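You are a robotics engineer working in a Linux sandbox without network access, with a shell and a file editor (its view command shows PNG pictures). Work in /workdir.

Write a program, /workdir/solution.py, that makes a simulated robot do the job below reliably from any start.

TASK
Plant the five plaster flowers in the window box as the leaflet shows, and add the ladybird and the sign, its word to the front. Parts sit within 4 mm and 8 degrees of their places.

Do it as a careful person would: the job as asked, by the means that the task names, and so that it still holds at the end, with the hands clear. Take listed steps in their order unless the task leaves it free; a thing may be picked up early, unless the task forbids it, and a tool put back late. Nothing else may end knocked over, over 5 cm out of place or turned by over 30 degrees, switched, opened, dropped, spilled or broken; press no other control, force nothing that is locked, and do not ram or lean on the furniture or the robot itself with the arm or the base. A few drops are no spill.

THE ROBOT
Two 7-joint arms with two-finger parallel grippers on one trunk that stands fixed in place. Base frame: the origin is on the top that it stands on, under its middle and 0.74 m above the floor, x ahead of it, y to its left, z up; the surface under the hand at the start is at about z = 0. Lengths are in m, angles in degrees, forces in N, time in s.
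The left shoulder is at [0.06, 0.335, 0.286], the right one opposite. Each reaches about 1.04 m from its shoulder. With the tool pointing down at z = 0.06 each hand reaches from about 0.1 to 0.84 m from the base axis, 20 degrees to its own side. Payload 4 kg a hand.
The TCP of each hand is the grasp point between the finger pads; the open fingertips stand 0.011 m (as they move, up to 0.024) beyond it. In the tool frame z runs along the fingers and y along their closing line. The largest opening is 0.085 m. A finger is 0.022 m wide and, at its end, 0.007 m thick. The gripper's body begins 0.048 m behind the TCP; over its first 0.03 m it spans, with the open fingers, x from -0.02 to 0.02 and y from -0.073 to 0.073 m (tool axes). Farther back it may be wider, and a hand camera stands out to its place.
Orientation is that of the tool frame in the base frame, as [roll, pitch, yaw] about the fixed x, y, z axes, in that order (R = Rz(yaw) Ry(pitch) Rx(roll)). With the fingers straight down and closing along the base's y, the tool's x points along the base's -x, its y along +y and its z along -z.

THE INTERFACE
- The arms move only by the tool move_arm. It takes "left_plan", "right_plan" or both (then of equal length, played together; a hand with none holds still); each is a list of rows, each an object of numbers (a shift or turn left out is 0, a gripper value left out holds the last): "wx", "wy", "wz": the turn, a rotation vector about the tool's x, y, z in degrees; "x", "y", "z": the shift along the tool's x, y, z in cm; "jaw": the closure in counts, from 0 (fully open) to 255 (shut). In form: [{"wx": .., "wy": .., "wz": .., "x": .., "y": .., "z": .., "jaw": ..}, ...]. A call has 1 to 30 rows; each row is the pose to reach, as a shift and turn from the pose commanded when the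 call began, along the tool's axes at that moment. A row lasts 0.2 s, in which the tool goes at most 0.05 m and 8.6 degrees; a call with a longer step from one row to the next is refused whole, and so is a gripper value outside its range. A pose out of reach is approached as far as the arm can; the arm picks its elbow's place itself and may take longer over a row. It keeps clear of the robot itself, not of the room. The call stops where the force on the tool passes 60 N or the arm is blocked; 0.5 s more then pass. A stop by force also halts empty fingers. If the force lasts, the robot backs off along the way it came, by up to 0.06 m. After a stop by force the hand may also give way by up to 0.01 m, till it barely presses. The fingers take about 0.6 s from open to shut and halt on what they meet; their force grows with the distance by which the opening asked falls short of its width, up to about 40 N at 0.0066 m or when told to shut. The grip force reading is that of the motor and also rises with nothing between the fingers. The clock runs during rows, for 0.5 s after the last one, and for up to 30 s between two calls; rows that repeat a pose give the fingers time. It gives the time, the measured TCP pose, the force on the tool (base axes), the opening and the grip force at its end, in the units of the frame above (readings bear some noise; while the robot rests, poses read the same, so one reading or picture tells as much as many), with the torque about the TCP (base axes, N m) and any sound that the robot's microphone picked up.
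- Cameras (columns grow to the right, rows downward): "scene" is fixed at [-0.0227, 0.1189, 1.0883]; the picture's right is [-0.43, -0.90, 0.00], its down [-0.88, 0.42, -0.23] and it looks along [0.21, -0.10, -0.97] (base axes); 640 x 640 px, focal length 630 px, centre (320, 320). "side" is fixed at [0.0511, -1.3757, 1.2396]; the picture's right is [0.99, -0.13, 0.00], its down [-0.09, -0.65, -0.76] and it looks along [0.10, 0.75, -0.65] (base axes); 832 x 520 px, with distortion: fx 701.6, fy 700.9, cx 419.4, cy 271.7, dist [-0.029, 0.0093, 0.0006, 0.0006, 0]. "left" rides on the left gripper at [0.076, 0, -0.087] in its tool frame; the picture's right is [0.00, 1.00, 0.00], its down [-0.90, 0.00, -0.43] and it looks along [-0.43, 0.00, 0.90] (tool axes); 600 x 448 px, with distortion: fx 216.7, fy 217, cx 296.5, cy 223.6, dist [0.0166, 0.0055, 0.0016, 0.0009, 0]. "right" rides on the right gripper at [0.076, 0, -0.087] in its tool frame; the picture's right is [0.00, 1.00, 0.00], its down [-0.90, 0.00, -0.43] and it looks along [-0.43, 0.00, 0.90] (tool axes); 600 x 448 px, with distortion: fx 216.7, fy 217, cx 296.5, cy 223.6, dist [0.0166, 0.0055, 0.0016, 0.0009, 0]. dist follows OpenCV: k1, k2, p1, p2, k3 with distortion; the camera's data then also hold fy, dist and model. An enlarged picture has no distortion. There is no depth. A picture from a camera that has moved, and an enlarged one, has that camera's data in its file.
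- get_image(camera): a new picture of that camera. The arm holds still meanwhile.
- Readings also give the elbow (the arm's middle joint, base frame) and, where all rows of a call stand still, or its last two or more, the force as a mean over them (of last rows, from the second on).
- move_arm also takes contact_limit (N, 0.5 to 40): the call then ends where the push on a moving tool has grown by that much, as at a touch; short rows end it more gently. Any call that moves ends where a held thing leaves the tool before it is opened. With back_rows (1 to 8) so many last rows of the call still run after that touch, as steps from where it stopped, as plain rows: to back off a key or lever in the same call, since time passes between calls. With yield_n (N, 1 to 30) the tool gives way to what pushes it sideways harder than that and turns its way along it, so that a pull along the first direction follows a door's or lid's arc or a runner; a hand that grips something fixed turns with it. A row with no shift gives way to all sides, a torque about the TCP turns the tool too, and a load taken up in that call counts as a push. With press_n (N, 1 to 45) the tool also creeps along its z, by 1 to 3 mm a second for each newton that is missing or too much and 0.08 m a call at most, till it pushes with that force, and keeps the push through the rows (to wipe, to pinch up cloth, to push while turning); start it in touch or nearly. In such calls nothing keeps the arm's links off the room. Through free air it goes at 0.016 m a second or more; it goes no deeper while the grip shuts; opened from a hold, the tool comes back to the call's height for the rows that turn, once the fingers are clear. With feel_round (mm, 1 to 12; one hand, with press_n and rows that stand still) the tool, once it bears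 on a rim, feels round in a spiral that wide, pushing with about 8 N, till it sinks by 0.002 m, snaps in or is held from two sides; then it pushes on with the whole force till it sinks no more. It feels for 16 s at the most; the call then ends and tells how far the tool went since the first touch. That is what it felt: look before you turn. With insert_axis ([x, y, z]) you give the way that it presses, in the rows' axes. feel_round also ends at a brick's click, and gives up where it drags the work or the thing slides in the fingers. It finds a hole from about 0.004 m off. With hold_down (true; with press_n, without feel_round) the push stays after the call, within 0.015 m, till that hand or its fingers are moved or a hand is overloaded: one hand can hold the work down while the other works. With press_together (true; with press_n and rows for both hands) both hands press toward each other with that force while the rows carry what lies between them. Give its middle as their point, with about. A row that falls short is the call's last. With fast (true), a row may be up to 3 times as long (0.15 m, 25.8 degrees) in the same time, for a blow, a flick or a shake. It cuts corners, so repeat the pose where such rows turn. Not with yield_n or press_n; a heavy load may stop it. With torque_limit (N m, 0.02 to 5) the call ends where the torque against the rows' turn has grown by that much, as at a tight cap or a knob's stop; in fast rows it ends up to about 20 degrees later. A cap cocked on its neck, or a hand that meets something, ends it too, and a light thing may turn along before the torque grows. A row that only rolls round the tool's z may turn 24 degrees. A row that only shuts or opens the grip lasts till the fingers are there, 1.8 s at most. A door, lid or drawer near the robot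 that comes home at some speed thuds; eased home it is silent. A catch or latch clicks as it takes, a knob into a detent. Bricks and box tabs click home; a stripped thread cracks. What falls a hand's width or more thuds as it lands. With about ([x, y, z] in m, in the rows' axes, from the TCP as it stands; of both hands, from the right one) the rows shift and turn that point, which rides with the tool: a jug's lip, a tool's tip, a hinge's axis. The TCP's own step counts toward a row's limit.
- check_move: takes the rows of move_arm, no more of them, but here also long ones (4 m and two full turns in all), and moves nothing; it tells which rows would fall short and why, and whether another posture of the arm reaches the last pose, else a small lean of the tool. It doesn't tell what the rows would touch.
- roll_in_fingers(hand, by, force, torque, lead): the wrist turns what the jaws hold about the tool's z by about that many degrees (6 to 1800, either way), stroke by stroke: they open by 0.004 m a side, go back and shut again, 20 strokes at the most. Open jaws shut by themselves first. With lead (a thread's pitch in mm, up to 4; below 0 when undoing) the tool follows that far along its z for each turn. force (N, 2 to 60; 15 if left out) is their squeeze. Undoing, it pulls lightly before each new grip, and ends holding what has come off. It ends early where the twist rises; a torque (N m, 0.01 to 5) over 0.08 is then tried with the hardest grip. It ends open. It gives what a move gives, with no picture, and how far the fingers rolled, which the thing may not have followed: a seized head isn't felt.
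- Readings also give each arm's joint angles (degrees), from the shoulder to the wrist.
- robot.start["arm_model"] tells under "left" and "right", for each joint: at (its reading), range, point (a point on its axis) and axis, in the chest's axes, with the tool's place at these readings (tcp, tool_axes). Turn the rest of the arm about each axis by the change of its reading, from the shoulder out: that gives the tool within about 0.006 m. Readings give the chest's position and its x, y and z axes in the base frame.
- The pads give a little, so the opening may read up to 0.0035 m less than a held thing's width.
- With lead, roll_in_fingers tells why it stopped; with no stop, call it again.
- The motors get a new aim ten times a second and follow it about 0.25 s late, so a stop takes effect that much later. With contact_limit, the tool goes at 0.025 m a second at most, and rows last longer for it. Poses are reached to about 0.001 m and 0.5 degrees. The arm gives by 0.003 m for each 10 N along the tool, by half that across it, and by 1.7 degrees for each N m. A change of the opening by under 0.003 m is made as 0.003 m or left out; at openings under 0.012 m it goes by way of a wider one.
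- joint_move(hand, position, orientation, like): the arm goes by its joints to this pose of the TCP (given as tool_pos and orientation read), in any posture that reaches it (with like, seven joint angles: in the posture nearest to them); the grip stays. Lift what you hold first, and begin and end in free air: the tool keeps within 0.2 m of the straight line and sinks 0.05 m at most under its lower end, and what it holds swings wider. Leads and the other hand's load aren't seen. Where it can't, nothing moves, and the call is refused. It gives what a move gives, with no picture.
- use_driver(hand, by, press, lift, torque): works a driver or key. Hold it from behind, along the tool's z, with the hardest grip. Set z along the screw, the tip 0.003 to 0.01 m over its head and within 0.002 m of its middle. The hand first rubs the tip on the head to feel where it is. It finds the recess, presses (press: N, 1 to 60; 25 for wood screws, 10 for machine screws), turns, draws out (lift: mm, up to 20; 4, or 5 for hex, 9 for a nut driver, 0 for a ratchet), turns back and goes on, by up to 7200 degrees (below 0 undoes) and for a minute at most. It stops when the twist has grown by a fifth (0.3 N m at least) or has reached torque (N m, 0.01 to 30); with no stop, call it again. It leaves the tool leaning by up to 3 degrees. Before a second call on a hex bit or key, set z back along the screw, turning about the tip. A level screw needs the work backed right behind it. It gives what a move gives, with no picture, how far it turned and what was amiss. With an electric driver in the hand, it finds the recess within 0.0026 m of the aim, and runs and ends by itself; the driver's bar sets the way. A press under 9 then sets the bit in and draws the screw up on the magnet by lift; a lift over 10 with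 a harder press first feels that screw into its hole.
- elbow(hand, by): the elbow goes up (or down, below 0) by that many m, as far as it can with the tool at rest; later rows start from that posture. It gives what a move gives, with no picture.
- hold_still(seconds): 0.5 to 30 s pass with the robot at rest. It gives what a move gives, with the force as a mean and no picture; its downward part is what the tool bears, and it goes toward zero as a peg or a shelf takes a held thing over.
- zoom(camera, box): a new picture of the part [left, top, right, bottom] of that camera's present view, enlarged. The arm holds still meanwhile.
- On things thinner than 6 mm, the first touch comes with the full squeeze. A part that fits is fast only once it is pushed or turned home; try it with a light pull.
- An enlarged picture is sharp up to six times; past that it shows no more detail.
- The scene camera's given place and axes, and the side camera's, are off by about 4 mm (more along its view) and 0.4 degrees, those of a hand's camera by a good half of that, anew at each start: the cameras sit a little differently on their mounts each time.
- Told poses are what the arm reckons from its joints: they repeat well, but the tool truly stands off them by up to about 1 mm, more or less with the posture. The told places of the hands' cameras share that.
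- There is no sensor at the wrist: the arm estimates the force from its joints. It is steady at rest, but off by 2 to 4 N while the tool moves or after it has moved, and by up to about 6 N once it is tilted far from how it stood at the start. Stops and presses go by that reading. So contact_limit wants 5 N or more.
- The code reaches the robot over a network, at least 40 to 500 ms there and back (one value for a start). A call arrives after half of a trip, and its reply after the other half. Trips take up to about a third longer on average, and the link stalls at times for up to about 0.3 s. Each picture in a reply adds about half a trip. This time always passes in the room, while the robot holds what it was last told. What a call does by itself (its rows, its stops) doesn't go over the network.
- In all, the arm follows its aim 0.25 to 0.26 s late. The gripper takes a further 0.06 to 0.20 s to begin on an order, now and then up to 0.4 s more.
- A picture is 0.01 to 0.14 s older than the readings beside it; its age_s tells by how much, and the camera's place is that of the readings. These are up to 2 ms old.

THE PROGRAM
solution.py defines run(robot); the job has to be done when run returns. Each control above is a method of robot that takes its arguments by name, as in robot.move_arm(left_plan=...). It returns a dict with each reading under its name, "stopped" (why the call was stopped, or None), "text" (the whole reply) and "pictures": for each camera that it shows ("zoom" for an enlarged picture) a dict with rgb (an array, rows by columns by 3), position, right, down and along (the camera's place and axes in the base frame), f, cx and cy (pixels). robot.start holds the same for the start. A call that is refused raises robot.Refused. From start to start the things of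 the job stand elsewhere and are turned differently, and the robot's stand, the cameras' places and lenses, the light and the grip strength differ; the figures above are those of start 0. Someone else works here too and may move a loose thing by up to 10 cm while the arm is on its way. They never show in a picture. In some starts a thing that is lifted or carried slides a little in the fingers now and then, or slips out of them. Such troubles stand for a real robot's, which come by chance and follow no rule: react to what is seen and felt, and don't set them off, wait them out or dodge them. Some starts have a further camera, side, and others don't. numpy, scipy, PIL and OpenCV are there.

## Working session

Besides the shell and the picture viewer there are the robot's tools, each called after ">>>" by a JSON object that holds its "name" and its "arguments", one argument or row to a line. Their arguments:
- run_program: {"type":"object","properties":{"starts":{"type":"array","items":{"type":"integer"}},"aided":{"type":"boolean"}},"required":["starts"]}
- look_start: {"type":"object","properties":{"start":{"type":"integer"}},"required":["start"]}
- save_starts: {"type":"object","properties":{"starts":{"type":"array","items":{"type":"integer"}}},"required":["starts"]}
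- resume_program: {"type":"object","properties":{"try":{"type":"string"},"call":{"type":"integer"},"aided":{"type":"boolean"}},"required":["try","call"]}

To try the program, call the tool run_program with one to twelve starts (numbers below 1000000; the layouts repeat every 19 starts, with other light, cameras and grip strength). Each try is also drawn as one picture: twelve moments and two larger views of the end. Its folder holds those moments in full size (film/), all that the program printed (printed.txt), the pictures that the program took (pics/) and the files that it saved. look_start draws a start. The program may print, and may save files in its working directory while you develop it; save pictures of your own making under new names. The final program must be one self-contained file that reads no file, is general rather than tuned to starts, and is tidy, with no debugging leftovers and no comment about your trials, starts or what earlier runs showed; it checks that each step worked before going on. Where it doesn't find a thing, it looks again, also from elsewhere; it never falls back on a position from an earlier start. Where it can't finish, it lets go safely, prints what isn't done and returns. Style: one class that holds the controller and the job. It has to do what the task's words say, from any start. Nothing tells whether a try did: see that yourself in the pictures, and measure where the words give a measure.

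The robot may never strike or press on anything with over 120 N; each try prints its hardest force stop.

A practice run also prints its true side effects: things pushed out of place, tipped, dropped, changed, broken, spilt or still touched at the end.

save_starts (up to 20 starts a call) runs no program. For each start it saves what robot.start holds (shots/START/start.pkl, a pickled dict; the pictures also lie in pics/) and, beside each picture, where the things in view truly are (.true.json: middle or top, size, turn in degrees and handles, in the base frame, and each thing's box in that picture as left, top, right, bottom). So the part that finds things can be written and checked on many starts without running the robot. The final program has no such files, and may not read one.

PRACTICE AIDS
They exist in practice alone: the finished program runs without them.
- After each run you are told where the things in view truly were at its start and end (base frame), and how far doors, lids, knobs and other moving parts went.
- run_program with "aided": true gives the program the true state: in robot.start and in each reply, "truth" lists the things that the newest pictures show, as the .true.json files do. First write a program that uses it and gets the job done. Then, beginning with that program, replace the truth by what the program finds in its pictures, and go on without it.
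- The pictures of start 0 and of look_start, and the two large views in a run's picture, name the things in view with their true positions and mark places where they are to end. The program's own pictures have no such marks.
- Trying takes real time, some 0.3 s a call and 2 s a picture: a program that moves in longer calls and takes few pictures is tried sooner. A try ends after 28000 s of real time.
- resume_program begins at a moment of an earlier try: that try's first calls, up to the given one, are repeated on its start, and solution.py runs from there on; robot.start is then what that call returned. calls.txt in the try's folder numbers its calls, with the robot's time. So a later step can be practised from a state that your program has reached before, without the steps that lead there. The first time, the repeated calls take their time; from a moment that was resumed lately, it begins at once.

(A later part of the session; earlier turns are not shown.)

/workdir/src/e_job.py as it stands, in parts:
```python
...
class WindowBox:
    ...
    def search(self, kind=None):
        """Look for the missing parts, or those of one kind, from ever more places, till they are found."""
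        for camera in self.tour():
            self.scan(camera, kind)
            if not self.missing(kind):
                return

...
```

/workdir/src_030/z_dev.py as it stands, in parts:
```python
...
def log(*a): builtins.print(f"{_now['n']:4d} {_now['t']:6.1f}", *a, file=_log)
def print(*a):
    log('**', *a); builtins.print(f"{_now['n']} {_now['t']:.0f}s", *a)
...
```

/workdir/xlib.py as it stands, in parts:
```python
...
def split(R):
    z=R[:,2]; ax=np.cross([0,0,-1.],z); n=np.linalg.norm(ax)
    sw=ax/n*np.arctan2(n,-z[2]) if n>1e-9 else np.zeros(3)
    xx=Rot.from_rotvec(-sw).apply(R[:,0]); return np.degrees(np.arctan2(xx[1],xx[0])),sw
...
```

>>> {"name": "run_program", "arguments": {
  "starts": [69,70,71,72,73,74,75,76,77,78,79,80]
}}

```text
start 69: the program ran to its end; ended at 766 s after 389 calls; force stops 0; side effects: none; picture: runs/031_start69/film.png
truly, at the start (base frame, m): plaster planter middle [0.331, 0.018, 0.023], turned -90.0 degrees; short stem middle [0.312, 0.296, 0.052], turned -87.0 degrees; leaf pair middle [0.098, -0.049, 0.007], turned 64.0 degrees; yellow daisy head middle [0.137, -0.237, 0.011], turned -179.0 degrees; medium stem middle [0.409, 0.267, 0.065], turned -87.0 degrees; leaf pair middle [0.209, -0.162, 0.007], turned -155.0 degrees; purple bud head middle [0.353, -0.212, 0.012], turned 171.0 degrees; long stem middle [0.405, 0.336, 0.078], turned -87.0 degrees; leaf pair middle [0.146, 0.024, 0.007], turned -90.0 degrees; red rose head middle [0.606, -0.192, 0.012], turned 70.0 degrees; medium stem middle [0.355, 0.333, 0.065], turned -87.0 degrees; leaf pair middle [0.164, 0.157, 0.007], turned 11.0 degrees; blue star flower head middle [0.219, -0.321, 0.011], turned 24.0 degrees;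 short stem middle [0.36, 0.264, 0.052], turned -87.0 degrees; leaf pair middle [0.478, -0.317, 0.007], turned 115.0 degrees; pink daisy head middle [0.556, -0.323, 0.011], turned 172.0 degrees
truly, at the end (base frame, m): plaster planter middle [0.331, 0.018, 0.023], turned -90.0 degrees; short stem middle [0.354, -0.102, 0.06], turned -152.0 degrees; leaf pair middle [0.353, -0.103, 0.075], turned -55.0 degrees; yellow daisy head middle [0.353, 0.138, 0.104], turned -149.0 degrees; medium stem middle [0.353, 0.078, 0.073], turned -60.0 degrees; leaf pair middle [0.353, 0.018, 0.075], turned 125.0 degrees; purple bud head middle [0.352, 0.08, 0.131], turned -90.0 degrees; long stem middle [0.353, 0.018, 0.086], turned -91.0 degrees; leaf pair middle [0.352, 0.138, 0.075], turned -54.0 degrees; red rose head middle [0.355, 0.019, 0.157], turned -89.0 degrees; medium stem middle [0.353, -0.042, 0.073], turned -91.0 degrees; leaf pair middle [0.353, -0.041, 0.075], turned -55.0 degrees; blue star flower head middle [0.353, -0.04, 0.13], turned -18.0 degrees; short stem middle [0.353, 0.138, 0.06], turned -118.0 degrees; leaf pair middle [0.353, 0.078, 0.075], turned 125.0 degrees; pink daisy head middle [0.354, -0.102, 0.104], turned -150.0 degrees
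86 178s long stem: the fingers did not get hold of it
389 766s The window box is planted.

start 70: the program ran to its end; ended at 754 s after 375 calls; force stops 0; side effects: none; picture: runs/031_start70/film.png
truly, at the start (base frame, m): plaster planter middle [0.343, 0.041, 0.023], turned -88.0 degrees; short stem middle [0.278, 0.325, 0.052], turned -89.0 degrees; leaf pair middle [0.459, 0.12, 0.007], turned -133.0 degrees; yellow daisy head middle [0.079, -0.233, 0.011], turned 129.0 degrees; medium stem middle [0.374, 0.292, 0.065], turned -89.0 degrees; leaf pair middle [0.228, 0.198, 0.007], turned 132.0 degrees; purple bud head middle [0.406, -0.273, 0.012], turned -14.0 degrees; long stem middle [0.372, 0.362, 0.078], turned -89.0 degrees; leaf pair middle [0.487, 0.024, 0.007], turned 57.0 degrees; red rose head middle [0.129, -0.029, 0.012], turned 9.0 degrees; medium stem middle [0.322, 0.361, 0.065], turned -89.0 degrees; leaf pair middle [0.148, 0.083, 0.007], turned -173.0 degrees; blue star flower head middle [0.479, -0.069, 0.011], turned -137.0 degrees; short stem middle [0.324, 0.291, 0.052], turned -89.0 degrees; leaf pair middle [0.234, -0.204, 0.007], turned 100.0 degrees; pink daisy head middle [0.397, -0.338, 0.011], turned 94.0 degrees
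truly, at the end (base frame, m): plaster planter middle [0.343, 0.041, 0.023], turned -88.0 degrees; short stem middle [0.369, -0.078, 0.06], turned 170.0 degrees; leaf pair middle [0.362, 0.162, 0.075], turned -53.0 degrees; yellow daisy head middle [0.362, 0.162, 0.104], turned 152.0 degrees; medium stem middle [0.363, 0.102, 0.073], turned -163.0 degrees; leaf pair middle [0.367, -0.018, 0.075], turned 127.0 degrees; purple bud head middle [0.363, 0.104, 0.131], turned -88.0 degrees; long stem middle [0.365, 0.042, 0.086], turned -89.0 degrees; leaf pair middle [0.369, -0.078, 0.075], turned -53.0 degrees; red rose head middle [0.367, 0.043, 0.157], turned -88.0 degrees; medium stem middle [0.367, -0.018, 0.073], turned -163.0 degrees; leaf pair middle [0.364, 0.102, 0.075], turned 127.0 degrees; blue star flower head middle [0.368, -0.02, 0.13], turned -160.0 degrees; short stem middle [0.362, 0.161, 0.06], turned -149.0 degrees; leaf pair middle [0.365, 0.041, 0.075], turned 126.0 degrees; pink daisy head middle [0.369, -0.078, 0.104], turned 92.0 degrees
264 530s leaf pair: it has to come in otherwise than was thought
375 754s The window box is planted.

start 71: the program ran to its end; ended at 791 s after 385 calls; force stops 0; side effects: none; picture: runs/031_start71/film.png
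truly, at the start (base frame, m): plaster planter middle [0.294, 0.152, 0.023], turned -87.0 degrees; short stem middle [0.289, 0.505, 0.052], turned -116.0 degrees; leaf pair middle [0.051, 0.459, 0.007], turned 165.0 degrees; yellow daisy head middle [0.066, 0.136, 0.011], turned -48.0 degrees; medium stem middle [0.359, 0.431, 0.065], turned -116.0 degrees; leaf pair middle [0.076, -0.068, 0.007], turned 132.0 degrees; purple bud head middle [0.422, 0.081, 0.012], turned -83.0 degrees; long stem middle [0.39, 0.494, 0.078], turned -116.0 degrees; leaf pair middle [0.174, 0.299, 0.007], turned -63.0 degrees; red rose head middle [0.429, 0.014, 0.012], turned 44.0 degrees; medium stem middle [0.345, 0.516, 0.065], turned -116.0 degrees; leaf pair middle [0.404, 0.228, 0.007], turned -65.0 degrees; blue star flower head middle [0.123, 0.015, 0.011], turned -146.0 degrees; short stem middle [0.314, 0.453, 0.052], turned -116.0 degrees; leaf pair middle [0.421, -0.077, 0.007], turned 150.0 degrees; pink daisy head middle [0.042, 0.226, 0.011], turned 140.0 degrees
truly, at the end (base frame, m): plaster planter middle [0.294, 0.152, 0.023], turned -87.0 degrees; short stem middle [0.31, 0.273, 0.06], turned 154.0 degrees; leaf pair middle [0.322, 0.033, 0.075], turned -51.0 degrees; yellow daisy head middle [0.309, 0.273, 0.104], turned -147.0 degrees; medium stem middle [0.312, 0.213, 0.073], turned -161.0 degrees; leaf pair middle [0.312, 0.214, 0.075], turned 128.0 degrees; purple bud head middle [0.311, 0.215, 0.131], turned -86.0 degrees; long stem middle [0.316, 0.153, 0.086], turned -131.0 degrees; leaf pair middle [0.31, 0.273, 0.075], turned -52.0 degrees; red rose head middle [0.318, 0.154, 0.157], turned -86.0 degrees; medium stem middle [0.319, 0.093, 0.073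], turned -176.0 degrees; leaf pair middle [0.32, 0.093, 0.075], turned -52.0 degrees; blue star flower head middle [0.318, 0.092, 0.13], turned 129.0 degrees; short stem middle [0.323, 0.033, 0.06], turned -147.0 degrees; leaf pair middle [0.315, 0.153, 0.075], turned 128.0 degrees; pink daisy head middle [0.322, 0.033, 0.104], turned 93.0 degrees
248 497s leaf pair: it has to come in otherwise than was thought
385 791s The window box is planted.

start 72: the program ran to its end; ended at 769 s after 383 calls; force stops 0; side effects: none; picture: runs/031_start72/film.png
truly, at the start (base frame, m): plaster planter middle [0.353, 0.074, 0.023], turned 96.0 degrees; short stem middle [0.335, 0.408, 0.052], turned -100.0 degrees; leaf pair middle [0.086, 0.122, 0.007], turned -142.0 degrees; yellow daisy head middle [0.234, -0.249, 0.011], turned 76.0 degrees; medium stem middle [0.423, 0.357, 0.065], turned -100.0 degrees; leaf pair middle [0.199, 0.231, 0.007], turned -161.0 degrees; purple bud head middle [0.602, -0.12, 0.012], turned -154.0 degrees; long stem middle [0.435, 0.426, 0.078], turned -100.0 degrees; leaf pair middle [0.228, 0.109, 0.007], turned 110.0 degrees; red rose head middle [0.365, -0.239, 0.012], turned 34.0 degrees; medium stem middle [0.386, 0.435, 0.065], turned -100.0 degrees; leaf pair middle [0.481, -0.122, 0.007], turned 89.0 degrees; blue star flower head middle [0.116, -0.125, 0.011], turned -32.0 degrees; short stem middle [0.374, 0.366, 0.052], turned -100.0 degrees; leaf pair middle [0.137, -0.028, 0.007], turned 144.0 degrees; pink daisy head middle [0.535, -0.175, 0.011], turned 76.0 degrees
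truly, at the end (base frame, m): plaster planter middle [0.353, 0.074, 0.023], turned 96.0 degrees; short stem middle [0.318, 0.191, 0.06], turned -174.0 degrees; leaf pair middle [0.344, -0.047, 0.075], turned 131.0 degrees; yellow daisy head middle [0.345, -0.048, 0.104], turned 36.0 degrees; medium stem middle [0.338, 0.012, 0.073], turned -175.0 degrees; leaf pair middle [0.325, 0.132, 0.075], turned 132.0 degrees; purple bud head middle [0.339, 0.011, 0.131], turned 95.0 degrees; long stem middle [0.331, 0.072, 0.086], turned -114.0 degrees; leaf pair middle [0.318, 0.191, 0.075], turned 131.0 degrees; red rose head middle [0.329, 0.07, 0.157], turned 96.0 degrees; medium stem middle [0.325, 0.132, 0.073], turned -113.0 degrees; leaf pair middle [0.33, 0.072, 0.075], turned 131.0 degrees; blue star flower head middle [0.324, 0.133, 0.13], turned 25.0 degrees; short stem middle [0.345, -0.048, 0.06], turned -174.0 degrees; leaf pair middle [0.338, 0.012, 0.075], turned 131.0 degrees; pink daisy head middle [0.318, 0.191, 0.104], turned 156.0 degrees
383 769s The window box is planted.

start 73: the program ran to its end; ended at 734 s after 379 calls; force stops 0; side effects: none; picture: runs/031_start73/film.png
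truly, at the start (base frame, m): plaster planter middle [0.355, -0.009, 0.023], turned -92.0 degrees; short stem middle [0.285, 0.265, 0.052], turned -83.0 degrees; leaf pair middle [0.221, -0.03, 0.007], turned -39.0 degrees; yellow daisy head middle [0.346, -0.221, 0.011], turned -116.0 degrees; medium stem middle [0.384, 0.243, 0.065], turned -83.0 degrees; leaf pair middle [0.468, 0.156, 0.007], turned 59.0 degrees; purple bud head middle [0.297, -0.416, 0.012], turned 154.0 degrees; long stem middle [0.375, 0.312, 0.078], turned -83.0 degrees; leaf pair middle [0.452, -0.03, 0.007], turned -67.0 degrees; red rose head middle [0.035, -0.11, 0.012], turned 100.0 degrees; medium stem middle [0.326, 0.306, 0.065], turned -83.0 degrees; leaf pair middle [0.223, 0.112, 0.007], turned -51.0 degrees; blue star flower head middle [0.437, -0.306, 0.011], turned -167.0 degrees; short stem middle [0.335, 0.236, 0.052], turned -83.0 degrees; leaf pair middle [0.106, -0.007, 0.007], turned -72.0 degrees; pink daisy head middle [0.17, -0.182, 0.011], turned -110.0 degrees
truly, at the end (base frame, m): plaster planter middle [0.355, -0.009, 0.023], turned -92.0 degrees; short stem middle [0.373, -0.13, 0.06], turned -169.0 degrees; leaf pair middle [0.377, -0.009, 0.075], turned -57.0 degrees; yellow daisy head middle [0.381, 0.11, 0.104], turned -92.0 degrees; medium stem middle [0.379, 0.05, 0.073], turned -76.0 degrees; leaf pair middle [0.374, -0.07, 0.075], turned 123.0 degrees; purple bud head middle [0.378, 0.052, 0.131], turned -92.0 degrees; long stem middle [0.377, -0.01, 0.086], turned -93.0 degrees; leaf pair middle [0.373, -0.13, 0.075], turned 123.0 degrees; red rose head middle [0.379, -0.009, 0.157], turned -92.0 degrees; medium stem middle [0.375, -0.07, 0.073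], turned -93.0 degrees; leaf pair middle [0.379, 0.05, 0.075], turned -57.0 degrees; blue star flower head middle [0.377, -0.07, 0.13], turned -92.0 degrees; short stem middle [0.381, 0.11, 0.06], turned -76.0 degrees; leaf pair middle [0.381, 0.11, 0.075], turned -57.0 degrees; pink daisy head middle [0.373, -0.13, 0.104], turned -92.0 degrees
89 181s long stem: it did not go in
379 734s The window box is planted.

start 74: the program ran to its end; ended at 808 s after 379 calls; force stops 0; side effects: none; picture: runs/031_start74/film.png
truly, at the start (base frame, m): plaster planter middle [0.312, 0.053, 0.023], turned 93.0 degrees; short stem middle [0.389, 0.315, 0.052], turned -99.0 degrees; leaf pair middle [0.087, 0.199, 0.007], turned 174.0 degrees; yellow daisy head middle [0.458, 0.048, 0.011], turned 118.0 degrees; medium stem middle [0.477, 0.265, 0.065], turned -99.0 degrees; leaf pair middle [0.199, 0.256, 0.007], turned -169.0 degrees; purple bud head middle [0.245, -0.141, 0.012], turned 15.0 degrees; long stem middle [0.489, 0.334, 0.078], turned -99.0 degrees; leaf pair middle [0.408, -0.269, 0.007], turned 50.0 degrees; red rose head middle [0.266, -0.324, 0.012], turned -117.0 degrees; medium stem middle [0.44, 0.342, 0.065], turned -99.0 degrees; leaf pair middle [0.472, -0.043, 0.007], turned -102.0 degrees; blue star flower head middle [0.189, 0.135, 0.011], turned 85.0 degrees; short stem middle [0.428, 0.273, 0.052], turned -99.0 degrees; leaf pair middle [0.097, 0.036, 0.007], turned 97.0 degrees; pink daisy head middle [0.492, -0.208, 0.011], turned -123.0 degrees
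truly, at the end (base frame, m): plaster planter middle [0.312, 0.053, 0.023], turned 93.0 degrees; short stem middle [0.285, 0.172, 0.06], turned -118.0 degrees; leaf pair middle [0.288, 0.113, 0.075], turned -53.0 degrees; yellow daisy head middle [0.296, -0.067, 0.104], turned 153.0 degrees; medium stem middle [0.293, -0.008, 0.073], turned -73.0 degrees; leaf pair middle [0.292, -0.008, 0.075], turned 128.0 degrees; purple bud head middle [0.294, -0.01, 0.131], turned 93.0 degrees; long stem middle [0.29, 0.052, 0.086], turned -102.0 degrees; leaf pair middle [0.289, 0.052, 0.075], turned 128.0 degrees; red rose head middle [0.288, 0.051, 0.157], turned 93.0 degrees; medium stem middle [0.287, 0.112, 0.073], turned -118.0 degrees; leaf pair middle [0.296, -0.068, 0.075], turned 128.0 degrees; blue star flower head middle [0.287, 0.114, 0.13], turned 21.0 degrees; short stem middle [0.295, -0.068, 0.06], turned -133.0 degrees; leaf pair middle [0.285, 0.173, 0.075], turned 127.0 degrees; pink daisy head middle [0.284, 0.172, 0.104], turned 153.0 degrees
223 476s leaf pair: it has to come in otherwise than was thought
244 525s leaf pair: it has to come in otherwise than was thought
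379 808s The window box is planted.

start 75: the program ran to its end; ended at 1482 s after 683 calls; force stops 0; side effects: none; picture: runs/031_start75/film.png
truly, at the start (base frame, m): plaster planter middle [0.35, 0.048, 0.023], turned -92.0 degrees; short stem middle [0.318, 0.331, 0.052], turned -66.0 degrees; leaf pair middle [0.121, 0.184, 0.007], turned 170.0 degrees; yellow daisy head middle [0.218, -0.13, 0.011], turned 158.0 degrees; medium stem middle [0.419, 0.337, 0.065], turned -66.0 degrees; leaf pair middle [0.16, -0.069, 0.007], turned -171.0 degrees; purple bud head middle [0.464, -0.134, 0.012], turned 54.0 degrees; long stem middle [0.391, 0.401, 0.078], turned -66.0 degrees; leaf pair middle [0.374, -0.153, 0.007], turned 108.0 degrees; red rose head middle [0.437, -0.296, 0.012], turned -122.0 degrees; medium stem middle [0.345, 0.381, 0.065], turned -66.0 degrees; leaf pair middle [0.374, -0.321, 0.007], turned 86.0 degrees; blue star flower head middle [0.121, -0.23, 0.011], turned 27.0 degrees; short stem middle [0.373, 0.317, 0.052], turned -66.0 degrees; leaf pair middle [0.238, -0.023, 0.007], turned -119.0 degrees; pink daisy head middle [0.227, 0.113, 0.011], turned 63.0 degrees
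truly, at the end (base frame, m): plaster planter middle [0.35, 0.048, 0.023], turned -92.0 degrees; short stem middle [0.367, -0.073, 0.06], turned -120.0 degrees; leaf pair middle [0.37, -0.012, 0.075], turned 122.0 degrees; yellow daisy head middle [0.378, 0.167, 0.104], turned -152.0 degrees; medium stem middle [0.375, 0.108, 0.073], turned -77.0 degrees; leaf pair middle [0.373, 0.047, 0.075], turned 123.0 degrees; purple bud head middle [0.374, 0.109, 0.131], turned -92.0 degrees; long stem middle [0.372, 0.047, 0.086], turned -93.0 degrees; leaf pair middle [0.375, 0.107, 0.075], turned 123.0 degrees; red rose head middle [0.374, 0.048, 0.157], turned -92.0 degrees; medium stem middle [0.37, -0.012, 0.073], turned -166.0 degrees; leaf pair middle [0.378, 0.167, 0.075], turned 123.0 degrees; blue star flower head middle [0.368, -0.011, 0.13], turned 52.0 degrees; short stem middle [0.378, 0.167, 0.06], turned -105.0 degrees; leaf pair middle [0.367, -0.073, 0.075], turned 123.0 degrees; pink daisy head middle [0.367, -0.072, 0.104], turned -32.0 degrees
45 103s ladybird: it has left the fingers
61 134s ladybird: it has left the fingers
137 319s ladybird: it is nowhere to be seen
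205 495s ladybird: it is nowhere to be seen
418 891s leaf pair: it has to come in otherwise than was thought
607 1292s ladybird: it is nowhere to be seen
682 1476s ladybird: it is nowhere to be seen
683 1482s Not in place: ladybird

start 76: the program ran to its end; ended at 722 s after 377 calls; force stops 0; side effects: none; picture: runs/031_start76/film.png
truly, at the start (base frame, m): plaster planter middle [0.319, -0.056, 0.023], turned -85.0 degrees; short stem middle [0.373, 0.19, 0.052], turned -87.0 degrees; leaf pair middle [0.351, 0.306, 0.007], turned -163.0 degrees; yellow daisy head middle [0.477, -0.196, 0.011], turned -93.0 degrees; medium stem middle [0.469, 0.16, 0.065], turned -87.0 degrees; leaf pair middle [0.204, 0.143, 0.007], turned 6.0 degrees; purple bud head middle [0.543, -0.322, 0.012], turned 13.0 degrees; long stem middle [0.466, 0.229, 0.078], turned -87.0 degrees; leaf pair middle [0.088, 0.124, 0.007], turned -165.0 degrees; red rose head middle [0.143, -0.409, 0.012], turned -28.0 degrees; medium stem middle [0.416, 0.227, 0.065], turned -87.0 degrees; leaf pair middle [0.433, -0.261, 0.007], turned 177.0 degrees; blue star flower head middle [0.137, -0.161, 0.011], turned 169.0 degrees; short stem middle [0.419, 0.157, 0.052], turned -87.0 degrees; leaf pair middle [0.263, -0.3, 0.007], turned -90.0 degrees; pink daisy head middle [0.442, -0.317, 0.011], turned 15.0 degrees
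truly, at the end (base frame, m): plaster planter middle [0.319, -0.056, 0.023], turned -85.0 degrees; short stem middle [0.353, -0.174, 0.06], turned -158.0 degrees; leaf pair middle [0.352, -0.174, 0.075], turned 130.0 degrees; yellow daisy head middle [0.33, 0.065, 0.104], turned -24.0 degrees; medium stem middle [0.335, 0.006, 0.073], turned -101.0 degrees; leaf pair middle [0.335, 0.006, 0.075], turned -49.0 degrees; purple bud head middle [0.334, 0.008, 0.131], turned -84.0 degrees; long stem middle [0.341, -0.054, 0.086], turned -98.0 degrees; leaf pair middle [0.347, -0.114, 0.075], turned 130.0 degrees; red rose head middle [0.343, -0.053, 0.157], turned -83.0 degrees; medium stem middle [0.347, -0.114, 0.073], turned -159.0 degrees; leaf pair middle [0.331, 0.066, 0.075], turned -50.0 degrees; blue star flower head middle [0.345, -0.115, 0.13], turned 131.0 degrees; short stem middle [0.33, 0.065, 0.06], turned -98.0 degrees; leaf pair middle [0.341, -0.054, 0.075], turned 131.0 degrees; pink daisy head middle [0.352, -0.173, 0.104], turned 96.0 degrees
377 722s The window box is planted.

start 77: the program ran to its end; ended at 719 s after 397 calls; force stops 0; side effects: none; picture: runs/031_start77/film.png
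truly, at the start (base frame, m): plaster planter middle [0.304, -0.02, 0.023], turned -89.0 degrees; short stem middle [0.273, 0.264, 0.052], turned -68.0 degrees; leaf pair middle [0.085, -0.03, 0.007], turned 112.0 degrees; yellow daisy head middle [0.173, -0.073, 0.011], turned -116.0 degrees; medium stem middle [0.374, 0.267, 0.065], turned -68.0 degrees; leaf pair middle [0.011, -0.094, 0.007], turned 46.0 degrees; purple bud head middle [0.192, -0.219, 0.012], turned -124.0 degrees; long stem middle [0.348, 0.332, 0.078], turned -68.0 degrees; leaf pair middle [0.422, 0.102, 0.007], turned 150.0 degrees; red rose head middle [0.171, -0.408, 0.012], turned 110.0 degrees; medium stem middle [0.302, 0.313, 0.065], turned -68.0 degrees; leaf pair middle [0.41, -0.16, 0.007], turned 91.0 degrees; blue star flower head middle [0.237, -0.312, 0.011], turned -164.0 degrees; short stem middle [0.328, 0.248, 0.052], turned -68.0 degrees; leaf pair middle [0.078, 0.118, 0.007], turned -27.0 degrees; pink daisy head middle [0.282, -0.233, 0.011], turned -168.0 degrees
truly, at the end (base frame, m): plaster planter middle [0.304, -0.02, 0.023], turned -89.0 degrees; short stem middle [0.329, -0.139, 0.06], turned 168.0 degrees; leaf pair middle [0.329, -0.14, 0.075], turned 126.0 degrees; yellow daisy head middle [0.323, 0.1, 0.104], turned -149.0 degrees; medium stem middle [0.325, 0.041, 0.073], turned -134.0 degrees; leaf pair middle [0.324, 0.101, 0.075], turned 126.0 degrees; purple bud head middle [0.324, 0.043, 0.131], turned -89.0 degrees; long stem middle [0.326, -0.019, 0.086], turned -163.0 degrees; leaf pair middle [0.325, -0.019, 0.075], turned 132.0 degrees; red rose head middle [0.327, -0.019, 0.157], turned -89.0 degrees; medium stem middle [0.327, -0.079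, 0.073], turned -149.0 degrees; leaf pair middle [0.328, -0.079, 0.075], turned 126.0 degrees; blue star flower head middle [0.328, -0.081, 0.13], turned -160.0 degrees; short stem middle [0.323, 0.101, 0.06], turned -74.0 degrees; leaf pair middle [0.325, 0.041, 0.075], turned -54.0 degrees; pink daisy head middle [0.329, -0.14, 0.104], turned -149.0 degrees
396 719s The window box is planted.

start 78: the program ran to its end; ended at 834 s after 381 calls; force stops 0; side effects: none; picture: runs/031_start78/film.png
truly, at the start (base frame, m): plaster planter middle [0.345, 0.092, 0.023], turned -89.0 degrees; short stem middle [0.322, 0.364, 0.052], turned -91.0 degrees; leaf pair middle [0.458, 0.187, 0.007], turned -132.0 degrees; yellow daisy head middle [0.366, -0.14, 0.011], turned -135.0 degrees; medium stem middle [0.416, 0.327, 0.065], turned -91.0 degrees; leaf pair middle [0.199, 0.172, 0.007], turned -88.0 degrees; purple bud head middle [0.574, -0.25, 0.012], turned -142.0 degrees; long stem middle [0.417, 0.397, 0.078], turned -91.0 degrees; leaf pair middle [0.075, 0.208, 0.007], turned -60.0 degrees; red rose head middle [0.094, -0.036, 0.012], turned 79.0 degrees; medium stem middle [0.367, 0.398, 0.065], turned -91.0 degrees; leaf pair middle [0.463, -0.087, 0.007], turned -99.0 degrees; blue star flower head middle [0.459, -0.193, 0.011], turned -142.0 degrees; short stem middle [0.366, 0.328, 0.052], turned -91.0 degrees; leaf pair middle [0.217, -0.036, 0.007], turned -63.0 degrees; pink daisy head middle [0.248, 0.157, 0.011], turned -81.0 degrees
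truly, at the end (base frame, m): plaster planter middle [0.345, 0.092, 0.023], turned -89.0 degrees; short stem middle [0.368, -0.027, 0.06], turned -167.0 degrees; leaf pair middle [0.366, 0.213, 0.075], turned -54.0 degrees; yellow daisy head middle [0.366, 0.213, 0.104], turned -89.0 degrees; medium stem middle [0.366, 0.153, 0.073], turned -178.0 degrees; leaf pair middle [0.369, -0.027, 0.075], turned 125.0 degrees; purple bud head middle [0.365, 0.155, 0.131], turned -90.0 degrees; long stem middle [0.367, 0.093, 0.086], turned -180.0 degrees; leaf pair middle [0.367, 0.032, 0.075], turned -54.0 degrees; red rose head middle [0.369, 0.094, 0.157], turned -90.0 degrees; medium stem middle [0.368, 0.033, 0.073], turned 164.0 degrees; leaf pair middle [0.367, 0.153, 0.075], turned 126.0 degrees; blue star flower head middle [0.369, 0.031, 0.13], turned -161.0 degrees; short stem middle [0.366, 0.213, 0.06], turned -134.0 degrees; leaf pair middle [0.367, 0.093, 0.075], turned -54.0 degrees; pink daisy head middle [0.368, -0.027, 0.104], turned -149.0 degrees
208 454s leaf pair: it has to come in otherwise than was thought
380 833s The window box is planted.

start 79: the program ran to its end; ended at 821 s after 398 calls; force stops 0; side effects: none; picture: runs/031_start79/film.png
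truly, at the start (base frame, m): plaster planter middle [0.356, -0.084, 0.023], turned -91.0 degrees; short stem middle [0.22, 0.225, 0.052], turned -112.0 degrees; leaf pair middle [0.465, -0.18, 0.007], turned 45.0 degrees; yellow daisy head middle [0.241, -0.237, 0.011], turned 173.0 degrees; medium stem middle [0.296, 0.158, 0.065], turned -112.0 degrees; leaf pair middle [0.474, -0.081, 0.007], turned -98.0 degrees; purple bud head middle [0.512, -0.363, 0.012], turned -32.0 degrees; long stem middle [0.322, 0.223, 0.078], turned -112.0 degrees; leaf pair middle [0.162, -0.095, 0.007], turned -88.0 degrees; red rose head middle [0.153, -0.276, 0.012], turned 155.0 degrees; medium stem middle [0.275, 0.241, 0.065], turned -112.0 degrees; leaf pair middle [0.229, 0.024, 0.007], turned 168.0 degrees; blue star flower head middle [0.243, -0.307, 0.011], turned 105.0 degrees; short stem middle [0.249, 0.176, 0.052], turned -112.0 degrees; leaf pair middle [0.38, -0.452, 0.007], turned -165.0 degrees; pink daisy head middle [0.146, -0.169, 0.011], turned 123.0 degrees
truly, at the end (base frame, m): plaster planter middle [0.356, -0.084, 0.023], turned -91.0 degrees; short stem middle [0.376, -0.204, 0.06], turned -17.0 degrees; leaf pair middle [0.377, -0.145, 0.075], turned 125.0 degrees; yellow daisy head middle [0.38, 0.036, 0.104], turned -151.0 degrees; medium stem middle [0.379, -0.024, 0.073], turned -92.0 degrees; leaf pair middle [0.377, -0.204, 0.075], turned -56.0 degrees; purple bud head middle [0.377, -0.022, 0.131], turned -95.0 degrees; long stem middle [0.378, -0.084, 0.086], turned -90.0 degrees; leaf pair middle [0.379, -0.025, 0.075], turned -55.0 degrees; red rose head middle [0.38, -0.083, 0.157], turned -89.0 degrees; medium stem middle [0.377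, -0.144, 0.073], turned 178.0 degrees; leaf pair middle [0.377, -0.084, 0.075], turned 125.0 degrees; blue star flower head middle [0.375, -0.143, 0.13], turned 54.0 degrees; short stem middle [0.38, 0.036, 0.06], turned -139.0 degrees; leaf pair middle [0.38, 0.036, 0.075], turned 123.0 degrees; pink daisy head middle [0.377, -0.204, 0.104], turned -150.0 degrees
89 184s long stem: the fingers did not get hold of it
176 366s short stem: the fingers did not get hold of it
267 569s leaf pair: it has to come in otherwise than was thought
398 821s The window box is planted.

start 80: the program ran to its end; ended at 868 s after 375 calls; force stops 0; side effects: none; picture: runs/031_start80/film.png
truly, at the start (base frame, m): plaster planter middle [0.375, 0.032, 0.023], turned -95.0 degrees; short stem middle [0.353, 0.336, 0.052], turned -76.0 degrees; leaf pair middle [0.071, 0.203, 0.007], turned 119.0 degrees; yellow daisy head middle [0.23, -0.214, 0.011], turned -69.0 degrees; medium stem middle [0.454, 0.326, 0.065], turned -76.0 degrees; leaf pair middle [0.478, 0.134, 0.007], turned 104.0 degrees; purple bud head middle [0.449, -0.351, 0.012], turned 143.0 degrees; long stem middle [0.436, 0.394, 0.078], turned -76.0 degrees; leaf pair middle [0.215, 0.298, 0.007], turned -174.0 degrees; red rose head middle [0.402, -0.17, 0.012], turned 124.0 degrees; medium stem middle [0.388, 0.382, 0.065], turned -76.0 degrees; leaf pair middle [0.178, -0.315, 0.007], turned 146.0 degrees; blue star flower head middle [0.52, -0.24, 0.011], turned -76.0 degrees; short stem middle [0.405, 0.314, 0.052], turned -76.0 degrees; leaf pair middle [0.439, -0.258, 0.007], turned -43.0 degrees; pink daisy head middle [0.148, 0.009, 0.011], turned -54.0 degrees
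truly, at the end (base frame, m): plaster planter middle [0.376, 0.032, 0.023], turned -95.0 degrees; short stem middle [0.388, -0.089, 0.06], turned -170.0 degrees; leaf pair middle [0.403, 0.09, 0.075], turned -60.0 degrees; yellow daisy head middle [0.408, 0.15, 0.104], turned -35.0 degrees; medium stem middle [0.402, 0.09, 0.073], turned -82.0 degrees; leaf pair middle [0.388, -0.089, 0.075], turned 120.0 degrees; purple bud head middle [0.402, 0.092, 0.131], turned -95.0 degrees; long stem middle [0.398, 0.03, 0.086], turned -172.0 degrees; leaf pair middle [0.407, 0.15, 0.075], turned -60.0 degrees; red rose head middle [0.4, 0.031, 0.157], turned -94.0 degrees; medium stem middle [0.393, -0.029, 0.073], turned -82.0 degrees; leaf pair middle [0.392, -0.029, 0.075], turned 120.0 degrees; blue star flower head middle [0.395, -0.029, 0.13], turned -95.0 degrees; short stem middle [0.407, 0.15, 0.06], turned -82.0 degrees; leaf pair middle [0.398, 0.031, 0.075], turned -60.0 degrees; pink daisy head middle [0.388, -0.09, 0.104], turned 25.0 degrees
94 226s long stem: it has left the fingers
375 867s The window box is planted.
```

```bash
cd /workdir; awk '$1>=33 && $1<=72' runs/031_start75/log.txt | sed 's/ q \[[^]]*\]//; s/  */ /g' | cut -c1-220; ls runs/031_start75/pics | grep png | sed -n 18,50p | tr '\n' ' '
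```

```text
 33 69.0 scan scene ['ladybird[238.8 -287.3 -0.0 y74.0 lean0.0]', 'yellow daisy[218.8 -130.5 0.0 y37.9 lean0.0]', 'purple bud[465.1 -131.8 -0.0 y54.5 lean0.0]', 'red rose[435.7 -295.2 0.0 y-122.3 lean0.0]', 'blue star[12
 33 69.0 ===== ladybird x 88 cpu 15
 33 69.0 plan 1.84 ('left', '[238.7 -287.4 27.7 y164.0 lean0.0]', 'w 31 tight 0.00')
 34 84.4 jm l [472. 80.3 331.4] [-179.6, 0.8, -98.4] F [1.1, -0.5, 1.5] w 85.1 0.0
 35 88.0 jm l [ 239.1 -287.8 212.5] [179.7, 0.0, 164.1] F [0.3, 1.0, 1.2] w 85.1 0.0
 36 90.0 mv l [ 238.4 -287.3 97.9] [179.7, -0.1, 164.2] F [-0.3, 0.0, 0.8] w 85.1 0.0
 37 90.0 measure ladybird True [237.2 -287.7 -0.0 y73.5 lean0.0] (-0.8 1.4 -0.0 | 0.0 0.0 -0.4) [0.99, 0.99, 0.99, 0.46]
 38 91.8 jaw l [ 238.4 -287.4 98.3] [179.8, -0.1, 164.2] F [-0.4, 0.0, 0.7] w 45.2 0.1
 39 95.6 feel l [ 237.5 -287.6 27.5] [179.8, 0.0, 163.7] F [0.5, -0.2, 1.2] w 45.2 0.0
 40 97.3 jaw l [ 237.5 -287.6 27.6] [179.8, 0.0, 163.7] F [0.3, -0.2, 1.3] w 30.7 22.8
 41 98.3 mv l [ 237.3 -288. 37.9] [179.8, 0.0, 163.7] F [-0.7, 0.5, -0.2] w 30.7 22.6
 42 99.5 mv l [ 237.3 -287.2 98.3] [-179.9, 0.1, 163.7] F [2.0, 0.8, 1.4] w 26.1 0.1 stopped in row 3 (left hand): the held thing left the tool; the commanded pose is now the measured one
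 43 100.7 jaw l [ 237.3 -287.2 98.3] [-179.9, 0.1, 163.7] F [2.1, 0.8, 1.3] w 20.8 0.3
 44 101.5 jaw l [ 237.3 -287.2 98.2] [-179.9, 0.1, 163.7] F [1.9, 0.9, 1.4] w 15.8 0.0
 45 102.7 jaw l [ 237.3 -287.1 98.2] [-179.9, 0.1, 163.7] F [1.9, 0.7, 1.3] w 44.9 0.0
 45 102.7 ** ladybird: it has left the fingers
 47 102.7 scan left ['ladybird[265.5 -264.1 -0.0 y58.2 lean0.0]'] missing []
 47 102.7 plan 1.55 ('left', '[265.4 -264.1 27.7 y148.2 lean0.0]', 'w 31 tight 0.00')
 48 111.2 mv l [ 237.7 -287.2 207.7] [-179.9, 0.2, 163.7] F [0.4, 0.3, 0.5] w 44.9 0.0
 49 113.0 jm l [ 265.8 -264.1 212.8] [-179.9, 0.0, 148.2] F [-1.1, 0.7, 0.3] w 44.9 0.2
 50 115.0 mv l [ 265.4 -264.3 97.9] [-179.9, 0.0, 148.2] F [-1.3, -0.1, 1.5] w 44.9 0.0
 51 115.0 measure ladybird True [265.5 -263.9 0.0 y57.8 lean0.0] (0.1 0.1 0.0 | 0.0 0.0 -0.4) [0.26, 0.27, 0.31, 0.35, 0.99, 0.99, 0.99, 0.99]
 52 120.5 jaw l [ 265.3 -264.3 98.1] [-179.9, 0.0, 148.2] F [-1.2, -0.1, 1.4] w 44.9 0.1
 53 124.3 feel l [ 265.1 -264. 27.3] [-179.9, 0.0, 147.7] F [-0.8, -0.5, 1.9] w 44.9 0.0
 54 125.9 jaw l [ 265.1 -264. 27.4] [-179.9, 0.0, 147.7] F [-0.5, -0.3, 1.9] w 30.7 21.9
 55 127.6 mv l [ 265.2 -263.6 37.5] [-179.9, 0.0, 147.7] F [0.1, -0.4, 0.1] w 29.0 17.3
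 56 129.0 mv l [ 265.3 -264.4 97.1] [-179.9, 0.0, 147.7] F [-0.9, -0.2, 0.2] w 29.0 17.0
 56 129.0 plan 1.36 ('left', '[318.1 -38.2 67.4 y-6.7 lean0.0]', 'w 31 tight 1.15')
 57 130.6 mv l [ 265.7 -264.3 212.3] [-179.9, 0.0, 147.7] F [-2.2, 1.3, 0.8] w 29.0 17.5
 58 131.3 jm l [ 265.6 -264.3 212.5] [-179.9, 0.0, 147.7] F [-2.2, 1.4, 0.9] w 23.8 0.0 heard: thud stopped (left hand): the held thing left the tool; the commanded pose is now the measured one
 59 132.3 jaw l [ 265.6 -264.3 212.5] [-179.9, 0.0, 147.7] F [-2.1, 1.4, 0.9] w 18.5 0.1
 60 133.2 jaw l [ 265.7 -264.3 212.4] [-179.9, 0.0, 147.7] F [-2.2, 1.2, 1.0] w 13.5 0.1
 61 134.4 jaw l [ 265.7 -264.3 212.4] [-179.9, 0.0, 147.7] F [-2.2, 1.4, 1.3] w 44.6 0.0
 61 134.4 ** ladybird: it has left the fingers
 63 134.4 measure ladybird False [317.9 -38.2 40.0 y-96.7 lean0.0] (0.0 -0.0 0.0 | 0.0 0.0 0.0) [0.0, 0.0, 0.0, 0.0]
 63 134.4 scan left [] missing ['ladybird']
 65 134.4 measure ladybird False [317.9 -38.2 40.0 y-96.7 lean0.0] (0.0 -0.0 0.0 | 0.0 0.0 0.0) [0.0, 0.0, 0.0, 0.0]
 66 134.4 scan scene [] missing ['ladybird']
 68 134.4 measure ladybird False [317.9 -38.2 40.0 y-96.7 lean0.0] (0.0 -0.0 0.0 | 0.0 0.0 0.0) [0.0, 0.0, 0.0, 0.0]
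 68 134.4 scan side [] missing ['ladybird']
 69 144.9 jm l [470.2 98.4 328.1] [-179.9, -0.4, -106.2] F [-0.9, 0.2, 0.3] w 44.6 0.1
 70 148.9 jm l [333.4 387.9 360.1] [-179.9, -0.2, -0.1] F [-0.4, 0.6, 0.3] w 44.6 0.2
 72 148.9 measure ladybird False [317.9 -38.2 40.0 y-96.7 lean0.0] (0.0 -0.0 0.0 | 0.0 0.0 0.0) [0.0, 0.0, 0.0, 0.0]
035_zoom.png 036_zoom.png 037_zoom.png 038_zoom.png 039_zoom.png 040_zoom.png 041_zoom.png 042_zoom.png 043_zoom.png 050_zoom.png 061_left.png 062_zoom.png 067_zoom.png 081_left.png 082_zoom.png 083_scene.png 084_zoom.png 085_zoom.png 086_side.png 087_zoom.png 091_scene.png 092_zoom.png 093_zoom.png 094_side.png 095_zoom.png 098_right.png 099_zoom.png 100_zoom.png 103_right.png 104_zoom.png 107_right.png 108_zoom.png 109_zoom.png 
```

View /workdir/runs/031_start75/film.png

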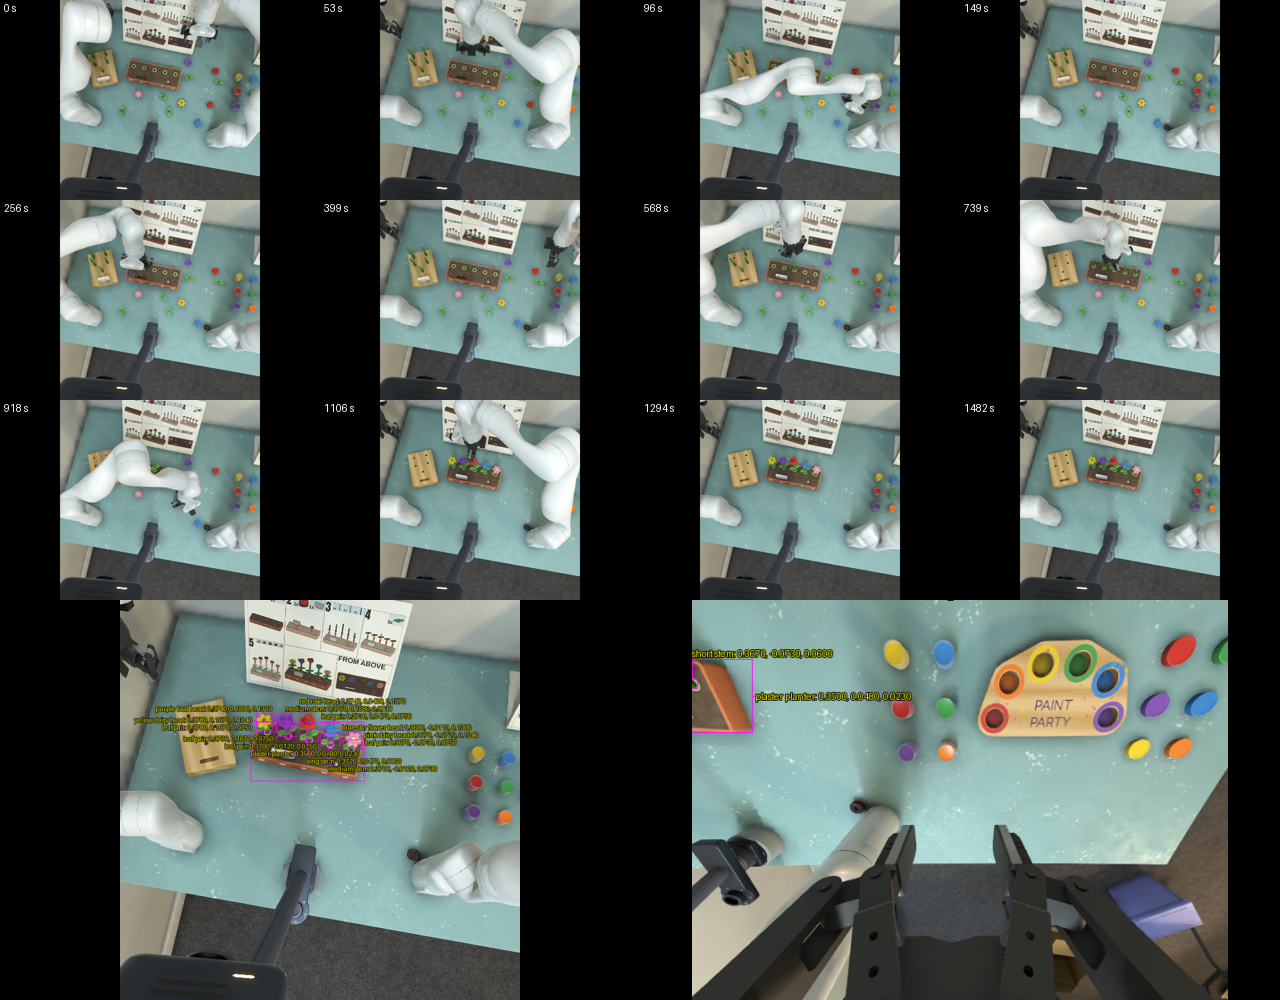

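```bash
cd /workdir; cat > sl1.py <<'EOF'
import re,glob,sys
for f in sorted(glob.glob('runs/0*/log.txt')):
    r=int(f.split('/')[1][:3])
    if r<18 or r in (28,29,30): continue
    step=None;k=0;out=[];w0=None;prev=None
    for l in open(f):
        m=re.search(r'===== (.*?) x',l)
        if m: step=m[1];k+=1
        if 'left the tool' in l: out.append(f'OUT#{k} {step} @{l.split()[0]}')
        m=re.search(r'load \((\S+) (\S+) (\S+) \| (\S+) (\S+) (\S+)\) tool axes \((\S+) (\S+) (\S+) \| (\S+) (\S+) (\S+)\)',l)
        if m:
            v=[float(x) for x in m.groups()]
            if abs(v[8])>1.5 or abs(v[10])>2.5 or abs(v[6])>2.5: out.append(f'#{k} {step} x{v[6]} z{v[8]} p{v[10]}')
        m=re.search(r'(jaw|mv|jm|feel) [lr] .* w (\S+) (\S+)',l)
        if m:
            w,g=float(m[2]),float(m[3])
            if m[1]=='jaw': w0=w if g>8 else None
            elif w0 and g>8 and abs(w-w0)>.6: out.append(f'W#{k} {step} {w0}->{w} ({m[1]})'); w0=w
    if out: print(f.split('/')[1],'; '.join(out))
EOF
python sl1.py | cut -c1-330
```

```text
020_start10 #7 short stem x5.0 z-8.8 p-0.9; #9 leaf pair x0.5 z1.8 p1.5; #10 leaf pair x0.3 z-1.8 p2.5
020_start11 W#1 ladybird 30.8->30.0 (mv); #7 short stem x4.0 z-4.7 p2.7; #7 short stem x2.8 z-4.9 p1.0; #7 short stem x3.2 z-3.8 p0.2; #7 short stem x2.9 z-4.3 p-1.4; #7 short stem x2.5 z-4.2 p0.8; #7 short stem x2.7 z-4.5 p0.2; #8 leaf pair x-0.7 z2.3 p1.4
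020_start12 #7 short stem x4.9 z-5.7 p2.6; #7 short stem x3.4 z-4.7 p0.2; #7 short stem x2.7 z-4.6 p0.2; #7 short stem x3.2 z-4.9 p-0.7; #7 short stem x2.8 z-5.1 p0.8; #7 short stem x2.9 z-4.8 p-0.6; #7 short stem x3.2 z-4.9 p-0.6; #7 short stem x2.2 z-4.5 p0.8; #11 leaf pair x1.3 z-1.6 p1.1
020_start13 #6 short stem x3.7 z-7.4 p0.0; #7 short stem x4.4 z-4.8 p3.8; #7 short stem x4.1 z-5.7 p-1.8; #7 short stem x3.1 z-5.5 p0.6; #7 short stem x3.5 z-5.7 p-0.4; #7 short stem x3.6 z-5.9 p-0.3
020_start15 #12 leaf pair x0.1 z1.8 p1.2
020_start16 #2 sign x0.6 z-7.4 p-0.7; #14 pink daisy x1.1 z3.1 p0.6
020_start18 #10 leaf pair x0.1 z1.9 p1.0; #12 leaf pair x-0.6 z-1.7 p2.0
020_start5 #9 leaf pair x-0.8 z1.6 p0.7
020_start7 W#1 ladybird 30.8->30.1 (mv); #2 sign x4.4 z-0.8 p-5.7; #7 short stem x4.2 z-5.3 p-1.1
020_start8 #12 leaf pair x0.9 z-2.1 p1.6
024_start19 #17 red rose x-1.0 z2.3 p0.4
024_start20 OUT#11 leaf pair @287; OUT#12 leaf pair @323
024_start25 #12 leaf pair x-1.0 z4.6 p0.1
024_start30 #4 medium stem x0.9 z-2.3 p-0.0
024_start32 #17 red rose x1.5 z-2.5 p-0.3
024_start33 #4 medium stem x-0.2 z-2.3 p-0.3
025_start39 W#11 leaf pair 56.0->55.2 (jm)
025_start47 #9 leaf pair x0.0 z2.5 p0.1; #11 leaf pair x0.5 z2.7 p0.0
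025_start52 W#1 ladybird 30.7->30.0 (mv); OUT#12 leaf pair @296
027_start57 #14 pink daisy x-2.6 z-2.0 p0.1; #17 red rose x-0.9 z2.0 p0.3
027_start59 #10 leaf pair x-1.4 z3.0 p0.0; #13 yellow daisy x-2.6 z-0.0 p0.1
027_start63 W#1 ladybird 30.8->30.0 (mv); #7 short stem x-0.2 z-2.2 p-0.2; #16 blue star x2.0 z2.2 p-0.0; #17 red rose x-3.3 z-3.2 p0.0
027_start65 W#15 purple bud 41.6->40.8 (jm)
031_start73 #3 long stem x-0.8 z-3.0 p-0.3
031_start75 OUT#1 ladybird @42; W#1 ladybird 30.7->29.0 (mv); OUT#1 ladybird @58; #5 medium stem x-0.1 z-2.3 p-0.1; #11 leaf pair x-0.5 z2.3 p0.2
031_start78 #13 yellow daisy x0.4 z4.7 p0.0
031_start79 W#11 leaf pair 56.0->55.3 (mv); W#11 leaf pair 55.3->53.6 (jm); #11 leaf pair x0.4 z2.0 p-0.0; W#17 red rose 40.8->40.0 (jm)
```

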